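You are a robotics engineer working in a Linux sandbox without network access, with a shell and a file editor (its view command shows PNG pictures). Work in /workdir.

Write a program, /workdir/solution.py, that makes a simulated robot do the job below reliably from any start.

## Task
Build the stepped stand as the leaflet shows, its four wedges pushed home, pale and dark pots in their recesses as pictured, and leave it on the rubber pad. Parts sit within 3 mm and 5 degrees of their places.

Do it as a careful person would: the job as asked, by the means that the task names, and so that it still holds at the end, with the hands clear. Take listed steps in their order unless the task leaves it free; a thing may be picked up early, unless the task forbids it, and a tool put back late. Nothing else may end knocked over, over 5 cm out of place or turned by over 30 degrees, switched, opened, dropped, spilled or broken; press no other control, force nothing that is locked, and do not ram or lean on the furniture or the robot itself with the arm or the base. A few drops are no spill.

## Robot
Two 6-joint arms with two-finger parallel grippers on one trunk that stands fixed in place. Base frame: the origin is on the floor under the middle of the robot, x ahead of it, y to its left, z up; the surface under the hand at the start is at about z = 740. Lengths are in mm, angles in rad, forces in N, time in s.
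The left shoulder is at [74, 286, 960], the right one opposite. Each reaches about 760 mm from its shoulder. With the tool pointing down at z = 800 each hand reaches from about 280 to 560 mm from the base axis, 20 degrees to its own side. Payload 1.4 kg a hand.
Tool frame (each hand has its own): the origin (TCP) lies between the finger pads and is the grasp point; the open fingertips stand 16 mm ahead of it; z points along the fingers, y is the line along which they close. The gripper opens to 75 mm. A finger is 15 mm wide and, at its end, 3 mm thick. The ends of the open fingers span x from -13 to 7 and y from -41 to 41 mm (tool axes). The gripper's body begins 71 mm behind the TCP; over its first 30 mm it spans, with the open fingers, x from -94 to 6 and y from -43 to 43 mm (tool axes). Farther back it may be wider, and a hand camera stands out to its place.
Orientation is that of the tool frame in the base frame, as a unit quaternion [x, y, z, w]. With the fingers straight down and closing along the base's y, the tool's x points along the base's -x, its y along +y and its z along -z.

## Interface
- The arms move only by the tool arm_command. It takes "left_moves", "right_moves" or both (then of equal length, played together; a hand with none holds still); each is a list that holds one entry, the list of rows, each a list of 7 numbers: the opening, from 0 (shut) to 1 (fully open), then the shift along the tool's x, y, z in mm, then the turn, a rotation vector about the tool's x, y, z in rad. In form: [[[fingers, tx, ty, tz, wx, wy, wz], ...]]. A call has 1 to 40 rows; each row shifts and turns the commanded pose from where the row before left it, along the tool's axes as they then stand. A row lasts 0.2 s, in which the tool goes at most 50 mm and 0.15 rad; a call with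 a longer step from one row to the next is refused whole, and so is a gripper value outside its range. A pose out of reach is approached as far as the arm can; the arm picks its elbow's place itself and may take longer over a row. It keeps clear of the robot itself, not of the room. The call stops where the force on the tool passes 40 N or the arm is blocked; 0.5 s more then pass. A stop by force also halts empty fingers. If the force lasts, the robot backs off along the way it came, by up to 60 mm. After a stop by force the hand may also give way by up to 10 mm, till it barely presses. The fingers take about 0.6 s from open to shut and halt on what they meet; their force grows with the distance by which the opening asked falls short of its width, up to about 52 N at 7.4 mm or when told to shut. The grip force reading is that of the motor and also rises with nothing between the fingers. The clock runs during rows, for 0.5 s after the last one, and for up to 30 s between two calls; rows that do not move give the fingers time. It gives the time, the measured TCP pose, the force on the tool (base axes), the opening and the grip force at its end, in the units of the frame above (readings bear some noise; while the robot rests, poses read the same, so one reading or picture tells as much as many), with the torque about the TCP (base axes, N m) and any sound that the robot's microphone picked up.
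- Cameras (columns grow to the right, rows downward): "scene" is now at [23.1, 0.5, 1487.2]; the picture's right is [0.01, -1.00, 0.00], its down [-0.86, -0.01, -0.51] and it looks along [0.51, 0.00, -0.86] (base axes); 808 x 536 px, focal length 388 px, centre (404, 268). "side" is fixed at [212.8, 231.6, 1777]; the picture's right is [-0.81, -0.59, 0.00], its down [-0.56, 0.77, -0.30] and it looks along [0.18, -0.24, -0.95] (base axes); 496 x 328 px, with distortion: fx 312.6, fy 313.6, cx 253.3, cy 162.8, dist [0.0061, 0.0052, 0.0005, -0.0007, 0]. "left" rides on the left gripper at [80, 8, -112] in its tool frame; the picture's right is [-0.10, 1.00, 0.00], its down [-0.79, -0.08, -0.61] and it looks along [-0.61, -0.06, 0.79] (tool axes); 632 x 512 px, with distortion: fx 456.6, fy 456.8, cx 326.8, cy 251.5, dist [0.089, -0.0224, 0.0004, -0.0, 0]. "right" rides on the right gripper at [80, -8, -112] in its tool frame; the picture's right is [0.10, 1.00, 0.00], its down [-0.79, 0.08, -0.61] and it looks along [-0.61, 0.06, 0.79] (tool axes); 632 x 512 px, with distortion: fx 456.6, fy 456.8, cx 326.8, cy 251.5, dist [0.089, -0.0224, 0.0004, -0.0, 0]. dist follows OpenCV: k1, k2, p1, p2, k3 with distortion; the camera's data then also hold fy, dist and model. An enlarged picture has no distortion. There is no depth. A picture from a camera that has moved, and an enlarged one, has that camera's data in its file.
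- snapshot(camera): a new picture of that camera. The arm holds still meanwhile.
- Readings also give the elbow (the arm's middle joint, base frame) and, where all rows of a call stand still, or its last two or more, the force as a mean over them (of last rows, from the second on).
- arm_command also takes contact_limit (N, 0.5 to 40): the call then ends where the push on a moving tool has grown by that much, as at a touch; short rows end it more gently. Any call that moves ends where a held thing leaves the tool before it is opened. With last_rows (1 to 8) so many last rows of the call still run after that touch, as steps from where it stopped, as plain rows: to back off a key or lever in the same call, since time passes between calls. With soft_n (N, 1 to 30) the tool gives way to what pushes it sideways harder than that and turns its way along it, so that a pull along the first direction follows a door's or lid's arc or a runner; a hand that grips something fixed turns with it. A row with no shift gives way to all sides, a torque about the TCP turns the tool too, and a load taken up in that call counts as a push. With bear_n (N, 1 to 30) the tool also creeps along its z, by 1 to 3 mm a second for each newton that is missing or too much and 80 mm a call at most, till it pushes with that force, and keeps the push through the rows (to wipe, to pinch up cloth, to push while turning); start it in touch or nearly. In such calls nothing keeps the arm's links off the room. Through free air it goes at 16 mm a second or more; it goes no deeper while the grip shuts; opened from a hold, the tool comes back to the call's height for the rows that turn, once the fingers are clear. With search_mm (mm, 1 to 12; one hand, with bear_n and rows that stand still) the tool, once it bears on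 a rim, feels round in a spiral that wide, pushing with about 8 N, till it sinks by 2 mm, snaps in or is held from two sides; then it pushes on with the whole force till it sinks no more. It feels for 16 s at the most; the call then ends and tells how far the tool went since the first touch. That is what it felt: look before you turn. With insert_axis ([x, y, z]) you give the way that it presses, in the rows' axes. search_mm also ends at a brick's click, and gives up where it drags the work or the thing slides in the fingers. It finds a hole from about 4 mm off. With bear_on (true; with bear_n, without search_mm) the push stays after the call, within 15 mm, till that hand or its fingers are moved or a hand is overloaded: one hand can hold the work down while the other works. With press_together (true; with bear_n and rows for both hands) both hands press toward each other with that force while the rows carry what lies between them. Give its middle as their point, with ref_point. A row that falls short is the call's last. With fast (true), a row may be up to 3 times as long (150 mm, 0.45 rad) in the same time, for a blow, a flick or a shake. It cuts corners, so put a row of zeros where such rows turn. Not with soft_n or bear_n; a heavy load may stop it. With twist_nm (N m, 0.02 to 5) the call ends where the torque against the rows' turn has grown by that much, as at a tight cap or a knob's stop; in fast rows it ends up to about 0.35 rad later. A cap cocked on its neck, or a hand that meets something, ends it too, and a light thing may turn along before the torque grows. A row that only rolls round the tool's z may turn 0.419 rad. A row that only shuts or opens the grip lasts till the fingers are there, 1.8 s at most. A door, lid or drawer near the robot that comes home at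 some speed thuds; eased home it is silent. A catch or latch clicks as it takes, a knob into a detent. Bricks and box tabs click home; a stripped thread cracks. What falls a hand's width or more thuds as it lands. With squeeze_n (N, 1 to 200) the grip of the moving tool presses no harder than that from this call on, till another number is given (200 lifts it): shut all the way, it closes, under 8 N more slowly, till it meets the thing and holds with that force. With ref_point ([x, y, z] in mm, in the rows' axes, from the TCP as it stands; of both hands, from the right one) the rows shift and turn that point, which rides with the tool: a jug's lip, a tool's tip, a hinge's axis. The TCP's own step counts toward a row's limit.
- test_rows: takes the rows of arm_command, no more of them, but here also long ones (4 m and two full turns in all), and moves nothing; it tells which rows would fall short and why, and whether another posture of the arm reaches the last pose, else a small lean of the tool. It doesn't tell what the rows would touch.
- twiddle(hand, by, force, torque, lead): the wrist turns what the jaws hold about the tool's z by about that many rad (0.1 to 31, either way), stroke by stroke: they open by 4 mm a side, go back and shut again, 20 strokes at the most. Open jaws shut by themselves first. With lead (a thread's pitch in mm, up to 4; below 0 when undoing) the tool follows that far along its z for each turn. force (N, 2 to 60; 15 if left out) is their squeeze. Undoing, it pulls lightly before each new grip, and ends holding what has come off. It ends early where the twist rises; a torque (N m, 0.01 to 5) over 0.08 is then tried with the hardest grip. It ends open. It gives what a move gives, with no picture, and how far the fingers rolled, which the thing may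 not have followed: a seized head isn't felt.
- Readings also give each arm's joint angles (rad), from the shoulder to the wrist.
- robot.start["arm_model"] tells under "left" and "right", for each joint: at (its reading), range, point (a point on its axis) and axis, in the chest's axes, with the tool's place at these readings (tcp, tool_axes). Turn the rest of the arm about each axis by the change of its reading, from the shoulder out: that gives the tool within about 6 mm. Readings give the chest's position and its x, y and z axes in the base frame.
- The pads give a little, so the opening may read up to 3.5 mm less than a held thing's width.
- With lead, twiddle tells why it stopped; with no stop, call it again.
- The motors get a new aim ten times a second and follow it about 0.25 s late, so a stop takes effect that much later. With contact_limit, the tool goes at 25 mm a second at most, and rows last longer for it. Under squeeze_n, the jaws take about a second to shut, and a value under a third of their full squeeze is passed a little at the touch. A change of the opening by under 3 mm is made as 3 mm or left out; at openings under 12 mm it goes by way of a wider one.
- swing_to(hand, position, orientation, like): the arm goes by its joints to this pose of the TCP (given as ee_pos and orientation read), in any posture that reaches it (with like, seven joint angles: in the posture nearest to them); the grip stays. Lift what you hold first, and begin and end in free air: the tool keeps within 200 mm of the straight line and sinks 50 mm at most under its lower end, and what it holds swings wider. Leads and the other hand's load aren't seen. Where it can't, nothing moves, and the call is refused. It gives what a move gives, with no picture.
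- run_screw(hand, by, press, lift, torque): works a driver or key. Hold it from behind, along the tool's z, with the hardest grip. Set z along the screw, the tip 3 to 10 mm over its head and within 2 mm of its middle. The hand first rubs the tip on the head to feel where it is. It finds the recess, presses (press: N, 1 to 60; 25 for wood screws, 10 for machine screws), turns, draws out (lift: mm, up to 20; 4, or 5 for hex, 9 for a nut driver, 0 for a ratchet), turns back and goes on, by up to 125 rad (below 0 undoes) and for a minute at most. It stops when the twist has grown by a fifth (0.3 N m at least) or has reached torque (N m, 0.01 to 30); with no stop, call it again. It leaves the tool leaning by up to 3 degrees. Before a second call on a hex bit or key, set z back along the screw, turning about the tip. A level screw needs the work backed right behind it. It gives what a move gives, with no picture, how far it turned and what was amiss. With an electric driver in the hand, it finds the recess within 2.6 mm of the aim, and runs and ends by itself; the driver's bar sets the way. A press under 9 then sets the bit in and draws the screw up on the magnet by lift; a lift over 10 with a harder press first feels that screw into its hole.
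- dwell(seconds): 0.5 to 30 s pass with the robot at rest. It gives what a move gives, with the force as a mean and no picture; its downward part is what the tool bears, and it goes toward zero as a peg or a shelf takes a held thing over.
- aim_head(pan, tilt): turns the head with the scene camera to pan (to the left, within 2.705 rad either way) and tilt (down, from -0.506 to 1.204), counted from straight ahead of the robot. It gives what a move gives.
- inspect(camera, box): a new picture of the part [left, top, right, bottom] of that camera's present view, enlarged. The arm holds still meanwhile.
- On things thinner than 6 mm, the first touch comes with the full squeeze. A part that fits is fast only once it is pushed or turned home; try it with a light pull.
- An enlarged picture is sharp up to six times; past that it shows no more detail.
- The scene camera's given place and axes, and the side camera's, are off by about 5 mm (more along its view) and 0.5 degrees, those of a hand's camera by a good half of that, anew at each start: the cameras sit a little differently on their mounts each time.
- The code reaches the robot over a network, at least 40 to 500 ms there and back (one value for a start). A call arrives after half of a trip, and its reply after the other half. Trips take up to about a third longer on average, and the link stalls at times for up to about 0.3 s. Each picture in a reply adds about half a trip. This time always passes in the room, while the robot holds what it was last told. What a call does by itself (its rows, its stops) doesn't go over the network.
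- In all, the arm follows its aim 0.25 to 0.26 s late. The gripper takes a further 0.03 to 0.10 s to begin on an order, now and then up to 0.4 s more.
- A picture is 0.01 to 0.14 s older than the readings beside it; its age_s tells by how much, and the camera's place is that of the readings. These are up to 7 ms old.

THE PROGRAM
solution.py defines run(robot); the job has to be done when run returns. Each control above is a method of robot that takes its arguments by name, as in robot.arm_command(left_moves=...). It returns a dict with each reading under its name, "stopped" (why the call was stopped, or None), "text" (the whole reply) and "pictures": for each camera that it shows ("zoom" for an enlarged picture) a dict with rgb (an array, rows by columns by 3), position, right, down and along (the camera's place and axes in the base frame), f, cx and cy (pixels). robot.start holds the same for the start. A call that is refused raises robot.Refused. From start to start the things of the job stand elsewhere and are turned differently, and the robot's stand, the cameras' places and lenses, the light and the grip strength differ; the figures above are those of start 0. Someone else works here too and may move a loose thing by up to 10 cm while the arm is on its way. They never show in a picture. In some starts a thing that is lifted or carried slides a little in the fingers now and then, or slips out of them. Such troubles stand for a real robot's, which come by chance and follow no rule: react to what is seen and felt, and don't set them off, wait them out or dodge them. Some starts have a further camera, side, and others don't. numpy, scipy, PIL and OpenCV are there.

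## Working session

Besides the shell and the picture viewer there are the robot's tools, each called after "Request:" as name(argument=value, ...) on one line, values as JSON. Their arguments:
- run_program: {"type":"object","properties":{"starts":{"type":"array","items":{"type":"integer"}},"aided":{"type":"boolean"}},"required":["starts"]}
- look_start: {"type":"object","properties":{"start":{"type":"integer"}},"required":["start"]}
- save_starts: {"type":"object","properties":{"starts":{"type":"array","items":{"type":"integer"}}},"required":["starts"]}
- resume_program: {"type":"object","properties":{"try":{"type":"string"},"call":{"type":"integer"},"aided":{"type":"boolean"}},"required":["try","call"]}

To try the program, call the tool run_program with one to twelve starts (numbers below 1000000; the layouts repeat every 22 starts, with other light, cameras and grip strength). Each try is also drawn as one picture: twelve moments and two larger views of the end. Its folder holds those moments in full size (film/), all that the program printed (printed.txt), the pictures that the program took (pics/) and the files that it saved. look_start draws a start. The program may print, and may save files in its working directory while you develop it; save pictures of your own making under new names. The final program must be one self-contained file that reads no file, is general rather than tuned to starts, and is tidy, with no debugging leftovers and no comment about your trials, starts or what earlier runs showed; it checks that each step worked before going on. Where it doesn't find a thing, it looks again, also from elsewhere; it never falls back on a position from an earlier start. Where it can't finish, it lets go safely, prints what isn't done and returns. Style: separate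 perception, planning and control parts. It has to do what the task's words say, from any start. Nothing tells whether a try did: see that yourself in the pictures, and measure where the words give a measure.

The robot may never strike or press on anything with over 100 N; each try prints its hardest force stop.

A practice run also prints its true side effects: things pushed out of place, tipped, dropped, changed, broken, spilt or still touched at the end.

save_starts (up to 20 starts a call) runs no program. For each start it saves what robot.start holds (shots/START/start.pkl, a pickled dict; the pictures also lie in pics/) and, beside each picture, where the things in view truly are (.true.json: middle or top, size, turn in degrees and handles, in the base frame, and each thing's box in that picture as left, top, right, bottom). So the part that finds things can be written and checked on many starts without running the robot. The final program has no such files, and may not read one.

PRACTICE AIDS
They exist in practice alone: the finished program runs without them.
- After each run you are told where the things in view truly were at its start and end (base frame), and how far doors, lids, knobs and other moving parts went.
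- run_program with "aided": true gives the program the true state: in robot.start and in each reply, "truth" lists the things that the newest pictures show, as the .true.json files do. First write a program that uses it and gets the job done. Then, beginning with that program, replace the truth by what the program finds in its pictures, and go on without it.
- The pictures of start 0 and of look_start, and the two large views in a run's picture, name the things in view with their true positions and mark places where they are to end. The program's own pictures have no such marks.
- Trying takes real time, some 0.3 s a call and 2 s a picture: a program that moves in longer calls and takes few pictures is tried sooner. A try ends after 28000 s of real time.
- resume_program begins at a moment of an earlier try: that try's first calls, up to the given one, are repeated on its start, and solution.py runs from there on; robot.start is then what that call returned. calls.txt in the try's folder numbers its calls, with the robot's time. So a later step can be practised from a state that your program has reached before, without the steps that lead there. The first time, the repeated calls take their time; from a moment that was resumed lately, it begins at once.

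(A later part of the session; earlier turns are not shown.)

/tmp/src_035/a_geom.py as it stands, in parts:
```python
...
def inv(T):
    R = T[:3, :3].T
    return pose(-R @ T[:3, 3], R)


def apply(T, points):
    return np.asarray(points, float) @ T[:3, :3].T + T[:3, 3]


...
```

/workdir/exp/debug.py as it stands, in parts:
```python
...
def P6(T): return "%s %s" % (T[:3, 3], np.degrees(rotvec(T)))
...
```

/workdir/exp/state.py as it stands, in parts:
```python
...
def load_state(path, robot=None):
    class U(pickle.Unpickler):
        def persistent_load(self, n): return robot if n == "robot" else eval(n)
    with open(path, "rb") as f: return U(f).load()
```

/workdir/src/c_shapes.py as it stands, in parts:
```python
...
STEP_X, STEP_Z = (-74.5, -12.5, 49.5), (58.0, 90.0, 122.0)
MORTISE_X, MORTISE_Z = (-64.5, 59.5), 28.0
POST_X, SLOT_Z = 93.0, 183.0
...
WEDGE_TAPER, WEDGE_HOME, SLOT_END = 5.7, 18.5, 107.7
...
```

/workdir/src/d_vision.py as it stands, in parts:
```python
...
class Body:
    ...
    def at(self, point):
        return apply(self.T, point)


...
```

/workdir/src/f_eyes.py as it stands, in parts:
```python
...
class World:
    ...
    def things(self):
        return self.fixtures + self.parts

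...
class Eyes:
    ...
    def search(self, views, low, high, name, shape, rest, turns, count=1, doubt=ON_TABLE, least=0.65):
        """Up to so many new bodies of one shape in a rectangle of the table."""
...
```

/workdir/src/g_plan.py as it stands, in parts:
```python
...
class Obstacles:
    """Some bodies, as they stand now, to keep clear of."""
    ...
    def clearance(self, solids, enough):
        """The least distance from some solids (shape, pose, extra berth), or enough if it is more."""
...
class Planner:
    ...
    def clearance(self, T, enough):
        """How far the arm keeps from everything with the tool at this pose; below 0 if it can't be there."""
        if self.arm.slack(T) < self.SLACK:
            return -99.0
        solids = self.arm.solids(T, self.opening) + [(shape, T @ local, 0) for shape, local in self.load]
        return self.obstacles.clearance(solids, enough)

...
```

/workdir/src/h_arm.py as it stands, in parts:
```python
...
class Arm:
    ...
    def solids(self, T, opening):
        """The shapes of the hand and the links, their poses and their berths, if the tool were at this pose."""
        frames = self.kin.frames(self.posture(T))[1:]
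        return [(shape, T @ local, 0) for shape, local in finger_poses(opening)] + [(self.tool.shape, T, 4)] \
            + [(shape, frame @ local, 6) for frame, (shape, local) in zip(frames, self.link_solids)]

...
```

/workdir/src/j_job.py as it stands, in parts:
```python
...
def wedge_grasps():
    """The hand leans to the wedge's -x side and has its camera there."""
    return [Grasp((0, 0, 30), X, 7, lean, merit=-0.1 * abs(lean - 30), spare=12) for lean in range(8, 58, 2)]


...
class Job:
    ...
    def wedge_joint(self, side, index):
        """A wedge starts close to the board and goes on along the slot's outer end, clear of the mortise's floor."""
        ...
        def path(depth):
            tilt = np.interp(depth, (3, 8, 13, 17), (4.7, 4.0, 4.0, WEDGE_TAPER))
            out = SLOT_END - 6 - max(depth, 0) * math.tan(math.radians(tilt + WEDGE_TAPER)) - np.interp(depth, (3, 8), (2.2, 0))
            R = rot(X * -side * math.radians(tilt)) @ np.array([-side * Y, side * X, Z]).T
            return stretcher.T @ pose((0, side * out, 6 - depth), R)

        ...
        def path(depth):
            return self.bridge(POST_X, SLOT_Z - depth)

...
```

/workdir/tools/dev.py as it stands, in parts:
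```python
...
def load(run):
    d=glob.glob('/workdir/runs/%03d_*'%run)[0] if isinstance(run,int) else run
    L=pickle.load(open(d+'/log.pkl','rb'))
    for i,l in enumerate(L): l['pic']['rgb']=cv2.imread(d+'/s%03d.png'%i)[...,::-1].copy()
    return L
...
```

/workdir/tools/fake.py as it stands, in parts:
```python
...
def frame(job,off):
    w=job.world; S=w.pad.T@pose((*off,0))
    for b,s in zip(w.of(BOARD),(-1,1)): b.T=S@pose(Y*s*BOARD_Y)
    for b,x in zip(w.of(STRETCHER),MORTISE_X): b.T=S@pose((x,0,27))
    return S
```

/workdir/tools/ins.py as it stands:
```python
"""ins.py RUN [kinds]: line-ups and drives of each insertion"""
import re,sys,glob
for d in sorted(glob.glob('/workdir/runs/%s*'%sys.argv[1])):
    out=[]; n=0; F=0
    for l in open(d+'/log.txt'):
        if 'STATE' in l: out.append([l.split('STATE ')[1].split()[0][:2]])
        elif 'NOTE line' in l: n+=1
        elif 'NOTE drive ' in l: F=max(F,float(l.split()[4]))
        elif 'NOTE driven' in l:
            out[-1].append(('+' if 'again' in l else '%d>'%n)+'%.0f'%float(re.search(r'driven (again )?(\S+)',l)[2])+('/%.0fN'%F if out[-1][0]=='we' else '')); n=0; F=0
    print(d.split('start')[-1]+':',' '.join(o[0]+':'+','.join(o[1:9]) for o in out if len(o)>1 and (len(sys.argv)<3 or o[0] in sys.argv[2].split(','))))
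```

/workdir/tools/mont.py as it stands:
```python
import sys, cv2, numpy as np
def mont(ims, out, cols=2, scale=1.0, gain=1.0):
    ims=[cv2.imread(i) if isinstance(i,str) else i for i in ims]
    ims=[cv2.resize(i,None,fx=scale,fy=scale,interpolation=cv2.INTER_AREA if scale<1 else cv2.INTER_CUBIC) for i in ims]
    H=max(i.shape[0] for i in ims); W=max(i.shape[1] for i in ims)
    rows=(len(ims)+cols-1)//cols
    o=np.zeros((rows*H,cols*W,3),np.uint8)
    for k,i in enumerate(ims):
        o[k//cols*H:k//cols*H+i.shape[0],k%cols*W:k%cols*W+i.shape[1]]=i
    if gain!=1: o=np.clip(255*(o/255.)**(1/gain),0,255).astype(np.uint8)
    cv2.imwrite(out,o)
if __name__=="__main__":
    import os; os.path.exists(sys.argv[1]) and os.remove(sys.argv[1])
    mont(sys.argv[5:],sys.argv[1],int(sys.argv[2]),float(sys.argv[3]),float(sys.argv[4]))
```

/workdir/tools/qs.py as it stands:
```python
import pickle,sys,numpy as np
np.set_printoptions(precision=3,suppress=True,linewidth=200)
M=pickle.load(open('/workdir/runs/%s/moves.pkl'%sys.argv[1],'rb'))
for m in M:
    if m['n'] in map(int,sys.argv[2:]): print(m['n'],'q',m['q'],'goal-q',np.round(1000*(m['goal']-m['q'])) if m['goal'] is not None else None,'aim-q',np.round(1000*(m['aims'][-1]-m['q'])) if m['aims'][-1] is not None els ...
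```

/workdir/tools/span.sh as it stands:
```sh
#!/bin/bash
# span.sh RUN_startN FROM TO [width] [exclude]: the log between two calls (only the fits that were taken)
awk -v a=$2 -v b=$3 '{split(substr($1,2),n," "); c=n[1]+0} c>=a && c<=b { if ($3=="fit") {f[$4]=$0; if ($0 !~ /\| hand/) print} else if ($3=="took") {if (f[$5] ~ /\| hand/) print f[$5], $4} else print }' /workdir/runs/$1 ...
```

```bash
cd /workdir/tools && cat > /tmp/a.py <<'E'
job=load_state('/workdir/runs/038_start1/state_297.pkl')
h=job.hands; L,R=job.left,job.right
for b in job.frame: print(b.name,P6(b.local))
joint=job.wedge_joint(1,0)
g=wedge_grasps()[11]
T=joint.path(WEDGE_HOME)@g.T
for b in job.world.things():
    c=Obstacles([b]).clearance(L.solids(T,g.opening),8)
    if c<8: print(b.name,c)
E
./py /tmp/a.py; N=30 ./span.sh 038_start1 288 297 200 "> (route|choose)| r [0-9]"; python3 - <<'E'
import pickle
tr=pickle.load(open('/workdir/runs/038_start1/truths.pkl','rb'))
T=tr[-1][3]; T=T.get('things',T) if isinstance(T,dict) else T
print([ (x['name'][:9],x['centre'],x.get('tilt'),x.get('yaw')) for x in T if any(w in x['name'] for w in ('wedge','board','stretcher')) and 'holder' not in x['name']])
E
```

```text
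board [ -0.12 -86.46  -0.04] [ 0.17 -0.01  0.04]
board [-0.23 87.26 -0.01] [-0.28  0.   -0.51]
stretcher [-64.17  -0.88  27.17] [-0.   -0.87 -0.14]
stretcher [59.85 -0.35 27.04] [-0.   -1.33  0.22]
board -1.6315869740670088
[288] drive 9.00 21.48 [-0.2 -3.4 -0 ] [0.5 -0 -0.3] [-0.7 2.3 9.1]
[289] drive 13 22.39 [-0.6 -4.1 -0 ] [0.6 -0.2 0.2] [0.9 3.3 11.9]
[292] fit 154 235/0.74 897/0.83 | hand 28/0.61 d[0.1 0.2 -0.3] [-0.2 -0.3 0.1]; wedge 28/0.61 d[0 -0 0.3] [0 -0.3 0 ]; stand 659/0.88 d[0.3 -0.2 -0 ] [0 0 -0.1]; board 322/0.82 d[-0.1 0.1 -0 ] [0 -0 0
[292] driven 19.93 
[292] seated [-0 -97.4 -13.9] [5.2 -5 90.4]
[292] > let_go right stand 
[296] fit 156 286/0.81 | hand 0/0.00 d[-0 0.6 -0.3] [-0 -0 0.1]; wedge 43/0.83 d[0.1 -0 0.1] [-0.2 0.4 0.6]; stand 277/0.81 d[-0.5 0.1 0 ] [-0 0 -0.1]; board 133/0.85 d[0 -0.2 -0 ] [0.1 -0 0 ] calm
[296] wedge depth True 19.93 [0.2 -97.6 -13.9] [4.6 -5 91 ] 
[296] route [[290.0, -401.0, 1015.0]] 0.0s
[297] > attempt 
[297] STATE wedge 1 0 step 11
[297] > wedge 
[297] > wedge_joint 
[297] > review 
[('stepped s', [405.0, -152.0, 847.0], 90, 1.0), ('stepped s', [402.0, 21.0, 846.0], 90, 0.0), ('tenoned s', [463.0, -66.0, 772.0], 0, -89.0), ('tenoned s', [339.0, -68.0, 772.0], 0, -89.0), ('wedge', [341.0, -167.0, 777.0], 5, 90.0), ('wedge', [570.0, -343.0, 765.0], 0, 0.0), ('wedge', [570.0, -377.0, 765.0], 0, 0.0), ('wedge', [570.0, -411.0, 765.0], 0, 0.0)]
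```

```bash
cd /workdir/tools && cat > /tmp/a.py <<'E'
import re,os
for d in sorted(glob.glob('/workdir/runs/03[78]_start*')):
    log=open(d+'/log.txt').read()
    m=re.search(r'\[(\d+) \d+s\] STATE find_wedges',log)
    if not m: continue
    try: job=load_state(d+'/state_%s.pkl'%m[1])
    except Exception as e: print(d,e); continue
    a,b=job.frame[:2]
    sp=apply(inv(a.T)@b.T,[(x,0,MORTISE_Z) for x in MORTISE_X])[:,1]
    print(d[14:],sp-172,[s.split('spans ')[1][:18] for s in re.findall(r'NOTE spans.*',log)][-3:], re.findall(r'NOTE spans.*\] (\[.*\])',log)[-1])
E
./py /tmp/a.py
```

```text
037_start0 [0.25 0.14] ['3 [171.7 172. ] [ ', '7 [171.5 171.9] [ '] [-0.4  1.9 -1.2]
037_start1 [0.59 1.02] ['3 [171.8 172.8] [ ', '7 [171.7 172.6] [ '] [-0.8  2.  -1.1]
037_start13 [0.68 0.61] ['3 [177.8 175.9] [ ', '7 [172.4 172.5] [ '] [ 0.3  1.4 -0.6]
037_start3 [0.09 0.47] ['3 [172.  172.4] [ ', '7 [171.9 172.5] [ '] [ 0.   2.8 -0.6]
037_start4 [0.73 0.22] ['3 [172.4 172.3] [ ', '7 [171.8 172. ] [ '] [-1.   0.9 -1.4]
038_start1 [1.69 0.61] ['3 [173.6 173.2] [ ', '7 [172.9 172.5] [ '] [-0.4  1.4 -2.2]
038_start10 [0.48 0.07] ['3 [173.3 173. ] [ ', '7 [172.2 172.2] [ '] [-0.7  1.8 -0.2]
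038_start11 [0.52 0.26] ['3 [175.6 175.7] [ ', '7 [171.3 171.3] [ '] [ 0.2  1.4 -0.9]
038_start12 [0.61 0.04] ['3 [172.7 172.6] [ ', '7 [172.1 172.5] [ '] [-0.7  1.5 -1.9]
038_start2 [1.07 0.43] ['3 [175.1 174.5] [ ', '7 [172.5 172.6] [ '] [-0.8  2.2 -1.9]
038_start3 [0.29 0.59] ['3 [176.3 176.6] [ ', '7 [174.4 174.6] [ ', '10 [171.5 172.3] ['] [ 0.8  2.8 -1. ]
038_start4 [0.65 0.57] ['3 [172.  172.2] [ ', '7 [171.6 172. ] [ '] [-1.5  1.9 -0.6]
038_start7 [0.3  0.73] ['3 [173.6 174.7] [ ', '7 [171.7 172.8] [ '] [ 0.   1.3 -0.9]
038_start8 [ 0.25 -0.11] ['3 [171.8 171.8] [ ', '7 [171.6 171.9] [ '] [ 0.6  1.  -0.9]
038_start9 [1.04 0.81] ['3 [172.7 172.5] [ ', '7 [172.4 172.6] [ '] [-0.8  1.3 -1.9]
```

```bash
cd /workdir && grep -n "made out" runs/038_start7/log.txt | head -3; grep -n "made out" runs/038_start11/log.txt | head -2; grep -B3 -m1 "made out" runs/038_start11/log.txt | cut -c1-150; cd runs && python3 ../tools/mont.py /tmp/m.png 2 0.9 1 038_start7/f426_0.jpg 038_start11/$(grep -B3 -m1 "made out" 038_start11/log.txt | grep -o "fit [0-9]*" | head -1 | awk '{printf "f%03d_0.jpg",$2}') && echo ok
```

```text
1712:[819 1226s] NOTE TROUBLE the pot can't be made out in the hand
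1745:[833 1241s] NOTE TROUBLE the pot can't be made out in the hand
1785:[850 1260s] NOTE TROUBLE the pot can't be made out in the hand
1877:[922 1548s] NOTE TROUBLE the pot can't be made out in the hand
1911:[935 1565s] NOTE TROUBLE the pot can't be made out in the hand
[922 1548s]   fit 480 0.9s 729/0.70 812/0.68 | hand 173/0.39 d[-0.1 -0.2  0.4] [0.1 0.  0. ]; pot 173/0.39 d[ 0.2  0.1 -0. ] [ 0.  -0.2  0. ]; stand 1
[922 1548s]   fit 481 1.0s 744/0.69 820/0.69 | hand 189/0.39 d[-0.1 -0.1  0.3] [0.1 0.1 0.1]; pot 189/0.39 d[1.5 1.5 0.5] [ 2.1 -2.  -0.8]; stand 1065
[922 1548s]   took calm 480
[922 1548s] NOTE TROUBLE the pot can't be made out in the hand
ok
```

View /tmp/m.png

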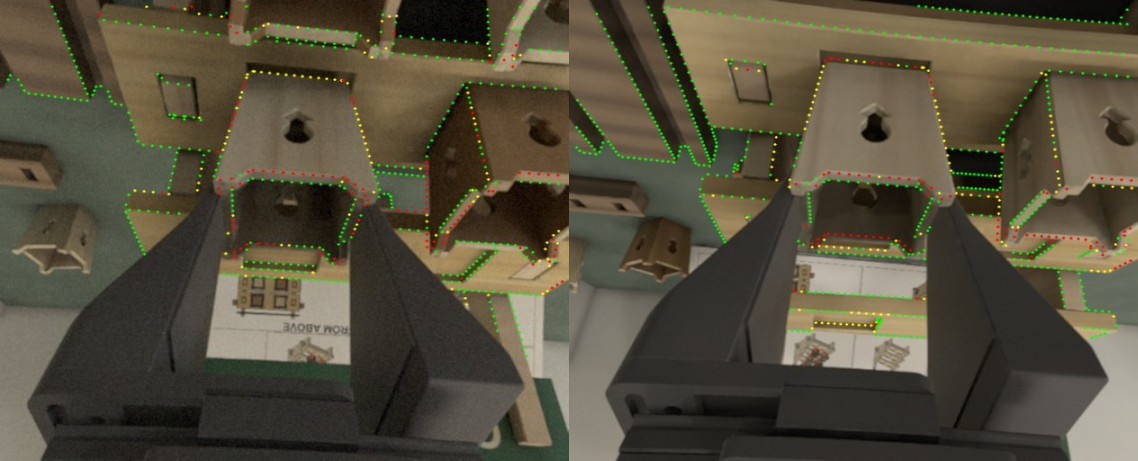

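```bash
cd /workdir/tools && cat > /tmp/a.py <<'E'
import re,os
for d in sorted(glob.glob('/workdir/runs/038_start*')):
    log=open(d+'/log.txt').read(); out=[]
    for m,(x,z) in zip(re.findall(r'\[(\d+) \d+s\] STATE (?:shelf [12]|sign|sort)',log),[*zip(STEP_X,STEP_Z),(POST_X,SLOT_Z)]):
        job=load_state(d+'/state_%s.pkl'%m)
        a,b=job.frame[:2]
        out.append('%.1f'%(np.linalg.norm(a.at((x,0,z+10))-b.at((x,0,z+10)))-172))
    print(d[14:],out, P6(a.local) if out else '',P6(b.local) if out else '')
E
./py /tmp/a.py; python3 ins.py 038 sh,si,po
```

```text
038_start1 []  
038_start10 ['-0.3', '-0.2', '-0.3', '-0.5'] [  0.1  -84.28  -0.14] [ 0.03  0.04 -0.23] [ 0.7  87.05 -0.29] [ 0.1  -0.02  0.04]
038_start11 ['-0.4', '-0.1', '-0.2', '0.2'] [ -0.09 -85.38   0.04] [0.3  0.11 0.07] [ 0.21 86.13  0.43] [ 0.04 -0.03 -0.03]
038_start12 ['-0.1', '-0.2'] [ -0.38 -86.11  -0.08] [-0.21 -0.01 -0.08] [-0.11 85.55 -0.13] [-0.26 -0.01 -0.14]
038_start2 ['-0.3', '-0.2', '-0.0', '-0.8'] [  0.21 -85.41   0.04] [-0.07  0.01 -0.47] [ 0.25 86.35  0.44] [ 0.18  0.07 -0.29]
038_start3 []  
038_start4 ['-0.3', '-0.1', '-0.4'] [  0.04 -86.73  -0.08] [-0.01  0.1  -0.08] [ 0.29 84.86  0.08] [-0.01  0.   -0.1 ]
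038_start7 ['-0.3', '-0.2', '-0.5', '-0.3'] [ -0.04 -86.41   0.41] [ 0.01  0.02 -0.18] [ 0.34 85.1   0.23] [ 0.02  0.01 -0.09]
038_start8 ['-0.3', '-0.4', '-0.4', '-0.3'] [  0.71 -85.68   0.29] [ 0.02 -0.   -0.37] [-0.5  85.43  0.34] [-0.06 -0.02 -0.2 ]
038_start9 ['-0.6', '-0.8'] [  0.37 -86.     0.19] [-0.43  0.04 -0.19] [-0.22 85.59  0.11] [-0.22  0.   -0.12]
1: 
10: sh:1>10 sh:2>10 sh:3>8,+10 si:2>18,1>9 po:2>5 po:2>5 po:3>-1,1>4 po:2>0,1>0,2>1,2>1,1>5 po:2>-0,1>4 po:1>4
11: sh:3>10 sh:1>1,2>10 sh:3>10 si:1>17,2>-1,3>9 po:1>4 po:2>1
12: sh:1>10 sh:6>5,3>10 sh:1>5,6>-6,6>-6,6>-5,6>-5,6>-5,6>-1,6>-2
2: sh:1>10 sh:2>10 sh:3>7,+10 si:1>18,2>9 po:3>1,1>1,1>4 po:2>4 po:1>5 po:1>5 po:2>-1,1>4 po:2>2,1>4
3: 
4: sh:4>10 sh:2>10 sh:3>10 si:2>18,1>2,2>-2,3>-2,1>-0,1>-1,2>-1,1>-2
7: sh:1>10 sh:1>10 sh:3>10 si:1>17,1>9 po:1>5 po:2>5 po:2>4
8: sh:2>10 sh:3>10 sh:3>10 si:2>21,1>9 po:2>4 po:1>5 po:1>1,3>5 po:3>5 po:3>3 po:4>5
9: sh:2>2,2>10 sh:2>1,1>1,1>1,1>0,2>9 sh:3>5,2>4,1>-2,3>5,+5,+6
```

```bash
cd /workdir && grep -h "NOTE left" runs/038_start*/log.txt | sed 's/.*NOTE left //; s/  */ /g; s/\[ /[/g' | awk '{printf "%s | ", $0} NR%3==0{print ""}'; echo; python3 - <<'E'
import re,glob
for d in sorted(glob.glob('/workdir/runs/038_start*')):
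    out=[]
    for l in open(d+'/log.txt'):
        m=re.search(r'wedge depth (\w+) (\S+) ',l)
        if m: out.append(m[1][0]+m[2][:4])
    print(d[-2:],*out,end=' ; ')
E
```

```text
shelf True [0.2 0.6 -0.8] [-0. -0.3 0.3] | shelf True [0.1 0.1 -1. ] [-0.4 -0.2 -0.2] | shelf True [-0.1 0.3 -0.7] [-0.4 -0.2 -0.2] | 
sign True [0.5 -0.4 0.3] [0. -0.4 0.1] | pot True [-0.1 0.5 -0.6] [0.8 0.5 0.8] | pot True [-0.1 0.3 -1.2] [-0.1 0.8 0.3] | 
pot True [0.9 -0.6 -0.6] [0.2 0.8 -0.2] | pot True [1. -0.2 -1.4] [0.9 -0.1 0.3] | pot True [1. -0.7 -1.7] [-0.2 0.1 0.4] | 
pot True [1.8 -0.4 -1.7] [0.2 0.3 0. ] | shelf True [0.1 0.1 -0.7] [0.2 -0.3 0.3] | shelf True [-0.2 -0. -0.8] [-0.3 -0.2 -0.1] | 
shelf True [-0.1 -0.6 -0.7] [-0.4 -0.4 0. ] | sign True [0.9 0. -0.3] [-0.2 -0.7 0. ] | pot False [0. 0. 0.] [0. 0. 0.] | 
shelf True [0.5 0.1 -0.7] [0.1 -0.1 -0.2] | shelf True [-0.2 -0.6 -0.8] [-0.3 0. -0.2] | shelf True [0.6 -0.1 -0.5] [0.1 -0.1 0.1] | 
shelf True [0.3 -0.5 -0.7] [-0.4 -0. -0.1] | shelf True [0.7 -0.6 -0.7] [-0.4 0. -0.2] | sign True [0.2 -0.3 0.1] [-0.2 -0.8 -0.3] | 
pot True [0.4 1. -1.2] [0.3 0.6 0.1] | pot True [0.2 1.3 -0.6] [0.3 -0.5 0.3] | pot True [0.1 -0.7 -1.3] [-0. 0.3 0.6] | 
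pot True [-0.2 0.2 -1.5] [0.4 0.3 0.2] | pot True [0.6 0.2 -1.1] [0.9 0.6 -0.1] | pot True [1.8 -0.6 -1.9] [0.1 -0.6 -0.1] | 
shelf True [0.2 0.5 -0.8] [0.2 -0.2 0.1] | shelf True [-0.2 0.4 -0.8] [-0.2 0.1 0.1] | shelf True [-0.5 0.4 -0.5] [-0.2 -0.1 -0.3] | 
shelf True [-0.5 0.5 -0.7] [-0. -0.1 -0. ] | shelf True [-0.3 0.4 -0.9] [-0.2 0. -0.2] | shelf True [-0.1 0.3 -0.7] [-0.2 -0.2 0.1] | 
sign True [0.3 -0.2 -0.2] [-0.1 -0.7 -0. ] | pot True [-0.9 0.1 -0.4] [0.3 0.7 0.7] | pot True [-0.1 0.6 -1.6] [-0.1 0.3 0. ] | 
pot True [-0.9 -0.8 -1. ] [-0.3 0.5 -0. ] | shelf True [-0.3 -0.3 -0.4] [-0. 0. 0.2] | shelf True [-0.1 -0.2 -0.5] [-0.1 0. -0.2] | 
shelf True [-0.4 0.1 -0.5] [-0.2 -0.2 -0. ] | sign True [0.4 -0.5 -0.1] [-0.2 -0.8 -0.3] | pot True [0.3 -0.5 -0.8] [0.1 0.3 0.2] | 
pot True [0.1 0.6 -1.3] [1.3 0.3 -0.2] | pot True [-0.3 0.2 -0.9] [-0.1 -0.2 0.7] | pot True [-0.8 0.9 -0.6] [1.3 -0.1 0.5] | 
pot True [0.5 -1.3 -1.5] [0.4 0.5 0.3] | pot True [0.7 0.2 -2. ] [1.6 -0.1 1. ] | shelf True [0.3 -0.2 -0.6] [-0.2 -0. 0. ] | 
shelf True [-0.3 0.1 -0.8] [-0.3 -0.1 -0.2] | 
t1 T19.9 ; 10 T19.1 T18.1 F16.8 T20.8 ; 11 T17.3 T17.7 T19.2 T20.5 ; 12 T19.2 T19.3 F20.0 T20.2 ; t2 T21.2 T16.8 F19.1 T17.4 ; t3 T19.7 ; t4 T19.9 T19.4 F19.6 T19.2 ; t7 T22.2 T17.9 F18.1 T20.4 ; t8 T18.7 T20.1 F19.5 T18.0 ; t9 T17.3 T19.5 F18.0 T17.7 ; 
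```

```bash
cd /workdir && grep -h "TROUBLE" runs/037_start*/log.txt runs/038_start*/log.txt | sed 's/.*TROUBLE //' | cut -c1-45 | sed 's/ \[.*//' | sort | uniq -c; grep -l "left the tool" runs/03*/log.txt; for s in 8 10; do c=$(grep -m1 "TROUBLE the sign went" runs/038_start$s/log.txt | sed 's/\[\([0-9]*\).*/\1/'); N=9 tools/span.sh 038_start$s $((c-4)) $c 200; done
```

```text
      7 a place is out of reach
      1 the left arm has met something
      1 the left arm was stopped: out of reach
     15 the pot can't be made out in the hand
      1 the pot went astray
      1 the shelf does not go into its place
      2 the shelf went astray
      1 the sign can't be made out in the hand
      4 the sign does not go into its place
      3 the sign went astray
      3 the stretcher went astray
      8 the wedge can't be brought to its place
      5 the wedge can't be made out in the hand
runs/035_start0/log.txt
[771] fit 383 612/0.78 | hand 0/0.00 d[0.7 0.4 0.2] [-0.1 0.2 -0 ]; sign 81/0.82 d[-0.5 -1.7 0 ] [-0 0.2 0.1] calm
[772] l 5 at [581.2 28 802.2] miss [1.2 1.7 -1.8] F [-0.2 0.3 1.3] o 22.00
[773] l 3 at [580.8 29.4 799.7] miss [1.5 0.3 0.6] F [-1 0.6 0.3] o 22.00
[774] l 3 at [581.9 28.9 800.9] miss [0.5 0.8 -0.6] F [-2.1 0.9 0.8] o 22.00
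[775] fit 385 528/0.78 | hand 0/0.00 d[0.2 0.1 0.3] [-0.1 -0 0 ]; sign 24/0.82 d[0.3 1.9 -0 ] [-0 0 -0.1] calm
[775] TROUBLE the sign went astray [582.6 -0.3 745 ] [-0 -0.2 0 ] 
[775] > recover 
[776] l 5 at [589.3 16.7 803.4] miss [-0.3 3.8 -3.3] F [-1.1 0 0.1] o 22.30
[777] l 3 at [585.9 22.2 793.9] miss [3 -1.7 6.1] F [2 0.6 -0.2] o 22.30
[778] l 3 at [590.8 20.2 803.8] miss [-1.8 0.3 -3.8] F [-1.7 0.3 1 ] o 22.30
[779] l 3 at [590.3 21.6 800.3] miss [-1.3 -1.1 -0.3] F [2.1 -0.6 -0.8] o 22.30
[780] fit 387 554/0.75 | hand 0/0.00 d[0.8 -2.7 -0.2] [-0.1 0.2 -0.1]; sign 19/0.84 d[1.3 -2.9 0 ] [0 -3 -0.6] WIDE
[780] TROUBLE the sign went astray [587 -29.7 744.9] [-0.2 3.3 0.4] 
[780] > recover 
```

```bash
cd /workdir && N=45 tools/span.sh 038_start10 107 135 190 "> (route|choose|attempt)| [lr] [0-9]+ at|route"
```

```text
[109] STATE stretcher -64.50 step 5
[109] > stretcher 
[109] > hold right board
[109] > review 
[110] fit 74 0/0.00 | stretcher 0/0.00 d[0 0 0] [0 0 0]
[110] > fetch left 
[110] > easiest left 
[110] chose None 0.0s
[110] > shift left stretcher 
[110] chose (array([0 , 0 , -4.5]), 'lean 31', 'merit -13.5') 0.0s
[110] chose (array([34.4, 0 , -3 ]), 'lean 35', 'merit -7.0') 0.0s
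[112] fit 75 58/0.98 | hand 0/0.00 d[-1.4 0.6 0.1] [0 -0.1 0 ]; stretcher 58/0.98 d[-0.4 -0.1 -0 ] [0 0 -0.1] calm
[112] TROUBLE the stretcher went astray [648.6 272.5 746 ] [0 -0 3.1] 
[112] > recover 
[115] > find stretcher
[116] fit 77 306/0.82 | stretcher 306/0.82 d[-0 0.1 -0 ] [0 -0 0]
[116] fit 78 306/0.82 | stretcher 306/0.82 d[-0 0.1 -0 ] [0 -0.1 0 ]
[116] > stretcher 
[116] > hold right board
[116] > review 
[117] fit 79 306/0.83 | stretcher 306/0.83 d[0 -0 -0] [0 -0 0]
[117] > fetch left 
[117] > easiest left 
[117] chose None 0.0s
[117] > shift left stretcher 
[117] chose (array([0 , 0 , -4.5]), 'lean 31', 'merit -13.5') 0.0s
[117] chose (array([34.4, 0 , -3 ]), 'lean 35', 'merit -7.0') 0.0s
[119] fit 80 58/0.98 | hand 0/0.00 d[-1.1 0.8 0.1] [0 -0 0]; stretcher 58/0.98 d[-0.4 -0.3 -0 ] [0 0 -0.2] calm
[119] TROUBLE the stretcher went astray [648.6 272.6 746 ] [0 -0 3.1] 
[119] > recover 
[122] > find stretcher
[123] fit 82 306/0.83 | stretcher 306/0.83 d[-0 -0 -0] [0 -0 0]
[123] fit 83 306/0.82 | stretcher 306/0.82 d[0 -0 -0] [0 -0.1 0 ]
[123] > stretcher 
[123] > hold right board
[123] > review 
[124] fit 84 306/0.83 | stretcher 306/0.83 d[-0 0 -0] [0 -0 0]
[124] > fetch left 
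[124] > easiest left 
[124] chose None 0.0s
[124] > shift left stretcher 
[124] chose (array([0 , 0 , -4.5]), 'lean 31', 'merit -13.5') 0.0s
[124] chose (array([34.4, 0 , -3 ]), 'lean 35', 'merit -7.0') 0.0s
[126] fit 85 58/0.97 | hand 0/0.00 d[-1.4 0.2 0.1] [0 -0.1 0 ]; stretcher 58/0.97 d[-0.3 0 -0 ] [0 0 -0] calm
[126] TROUBLE the stretcher went astray [648.6 272.6 746 ] [0 -0 3.1] 
```

```bash
cd /workdir && grep -B4 -A2 "left the tool" runs/035_start0/log.txt | cut -c1-230 | head -20; grep -c WIDE runs/038_start*/log.txt | tr '\n' ' '; python3 - <<'E'
import re,glob
# in-hand jumps of a held part (WIDE fits)
for d in sorted(glob.glob('/workdir/runs/03[78]_start*')):
    fits={}; out=[]
    for l in open(d+'/log.txt'):
        m=re.search(r'fit (\d+) ',l)
        if m: fits[m[1]]=l
        m=re.search(r'took WIDE (\d+)',l)
        if m:
            f=fits[m[1]]; p=f.split('|')[1].split(';')
            if len(p)>1 and not p[0].strip().startswith('hand 0/'):
                v=[float(x) for x in re.findall(r'-?\d+\.\d*',p[1].split('d[')[-1])]
                if max(map(abs,v[:3]))>3 or max(map(abs,v[3:]))>4: out.append('%s@%s %s'%(p[1].split()[0][:3],l.split()[0][1:],v))
    print(d[14:],' '.join(out)[:300])
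E
```

```text
[117 195s] > route 
[117 195s] > route  
[117 195s]   route [[425.0, 145.0, 864.0], [340.0, 56.0, 780.0]] 0.1s
[117 195s]   route [[425.0, 145.0, 864.0], [340.0, 56.0, 780.0]] 2.2s
[118 201s]   l 21 at [446.3 155.  852.3] miss [-106.6  -98.7  -72.6] F [-0.5 -0.1  0.2] o 0.00 stopped in row 9 (left hand): the held thing left the tool; the commanded pose is now the measured one
[118 201s] NOTE LOST stretcher [447.8 147.4 837.2] [-2.6 -4.4  0.5] [465.0, -21.0, 763.0] yaw -90.0 tilt 6 z [744.0, 783.0]; [607.0, 214.0, 770.0] yaw -92.0 tilt 4 z [762.0, 777.0];
[118 201s] > recover stretcher
runs/038_start1/log.txt:0 runs/038_start10/log.txt:14 runs/038_start11/log.txt:5 runs/038_start12/log.txt:1 runs/038_start2/log.txt:5 runs/038_start3/log.txt:11 runs/038_start4/log.txt:6 runs/038_start7/log.txt:8 runs/038_start8/log.txt:3 runs/038_start9/log.txt:5 037_start0 boa@168 [-6.5, -1.4, -3.9, -0.2, 1.0, 0.6] wed@286 [1.8, 0.1, 0.1, -0.7, 0.3, 4.1]
037_start1 str@120 [0.0, -0.2, -0.7, 7.6, 1.6, 1.7]
037_start10 
037_start13 sig@620 [-0.1, 5.0, 0.9, -0.6, 0.1, -0.0]
037_start2 
037_start3 
037_start4 boa@48 [5.4, -0.1, -4.6, -0.1, -1.4, 0.3]
037_start7 
037_start8 
037_start9 
038_start1 
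038_start10 
038_start11 
038_start12 
038_start2 wed@331 [3.3, -0.4, -0.9, -0.1, -0.7, 0.3]
038_start3 wed@451 [2.4, 0.0, -1.3, -0.6, -4.6, 0.5] wed@453 [13.5, -0.0, -10.1, 1.1, -16.3, -2.5] wed@465 [4.6, 0.7, -0.3, 0.7, -9.7, 1.0] wed@467 [3.8, 1.4, 0.1, 1.1, -10.2, 3.2] wed@479 [3.0, 0.8, -1.1, 0.7, -6.2, 0.6] wed@481 [8.7, -0.2, -11.5, -0.4, -9.7, 0.9]
038_start4 wed@341 [-2.5, 0.3, 0.6, 0.9, 5.9, 0.4] sig@857 [-0.3, -3.3, 0.6, -2.8, 0.1, 0.0] sig@1338 [0.1, 3.8, -1.6, 3.9, 0.0, 0.1]
038_start7 she@551 [0.1, 0.3, -3.5, 4.0, -0.6, 0.1] pot@780 [0.4, -2.3, 3.2, -2.6, 0.8, 0.8]
038_start8 she@664 [0.0, 0.3, -3.1, 4.3, -0.6, -0.0]
038_start9 
```

```bash
cd /workdir && grep -E "^\[(433|434|435) " runs/038_start3/log.txt | grep "out of reach" | cut -c60-520; grep -h "out of reach," runs/03[78]_start*/log.txt | sed 's/.*hand out of reach//; s/[0-9.]\+/N/g' | cut -c1-220 | sort | uniq -c | sort -rn | head; tools/qs.py 2>/dev/null; python3 tools/qs.py 038_start3 432 433 434 435 440 441
```

```text
 ] F [-1.3  0.1 17.8] o 6.10 left hand out of reach, approached as far as the arm can: row 1 (row 1: the arm would meet the robot's body; short by 4.0 mm and 0.017 rad)
5] F [-2.2 -0.1 19. ] o 6.10 left hand out of reach, approached as far as the arm can: row 1 (row 1: the arm would meet the robot's body; short by 39.0 mm and 0.14 rad)
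1] F [-1.7  5.5 23.9] o 6.10 left hand out of reach, approached as far as the arm can: row 1 (row 1: the arm would meet the robot's body; short by 4.0 mm and 0.0 rad)
      4 , approached as far as the arm can: row N (row N: the arm would meet the robot's body; short by N mm and N rad)
      1 , approached as far as the arm can: row N (row N: the arm can't take that pose from this posture; short by N mm and N rad)
432 q [ 0.77   0.45   2.658 -0.806  0.925 -0.476] goal-q [ 12.  10. -12. -21. -15.   1.] aim-q [  4.  85.  42. 257. 104.  12.]
433 q [ 0.768  0.45   2.662 -0.806  0.929 -0.478] goal-q [ 13.  11. -16. -23. -21.  -0.] aim-q [  3. 116.  60. 369. 146.   8.]
434 q [ 0.766  0.452  2.66  -0.806  0.929 -0.478] goal-q [ 12.  13. -13. -29. -28.  -4.] aim-q [ -0. 116.  69. 377. 142.  -5.]
435 q [ 0.775  0.461  2.66  -0.812  0.932 -0.469] goal-q [ 21.  -8. -19.   4.   3.   5.] aim-q [ 20.  -5. -21.   1.   6.   8.]
440 q [ 0.775  0.459  2.662 -0.812  0.932 -0.469] goal-q [ 0.  1. -2.  1.  1.  0.] aim-q [ 0. -0. -2.  1.  1.  1.]
441 q [ 0.775  0.459  2.662 -0.812  0.932 -0.469] goal-q [ 0.  0. -0. -0.  0.  0.] aim-q [ 0. -1. -0. -0.  2.  1.]
```

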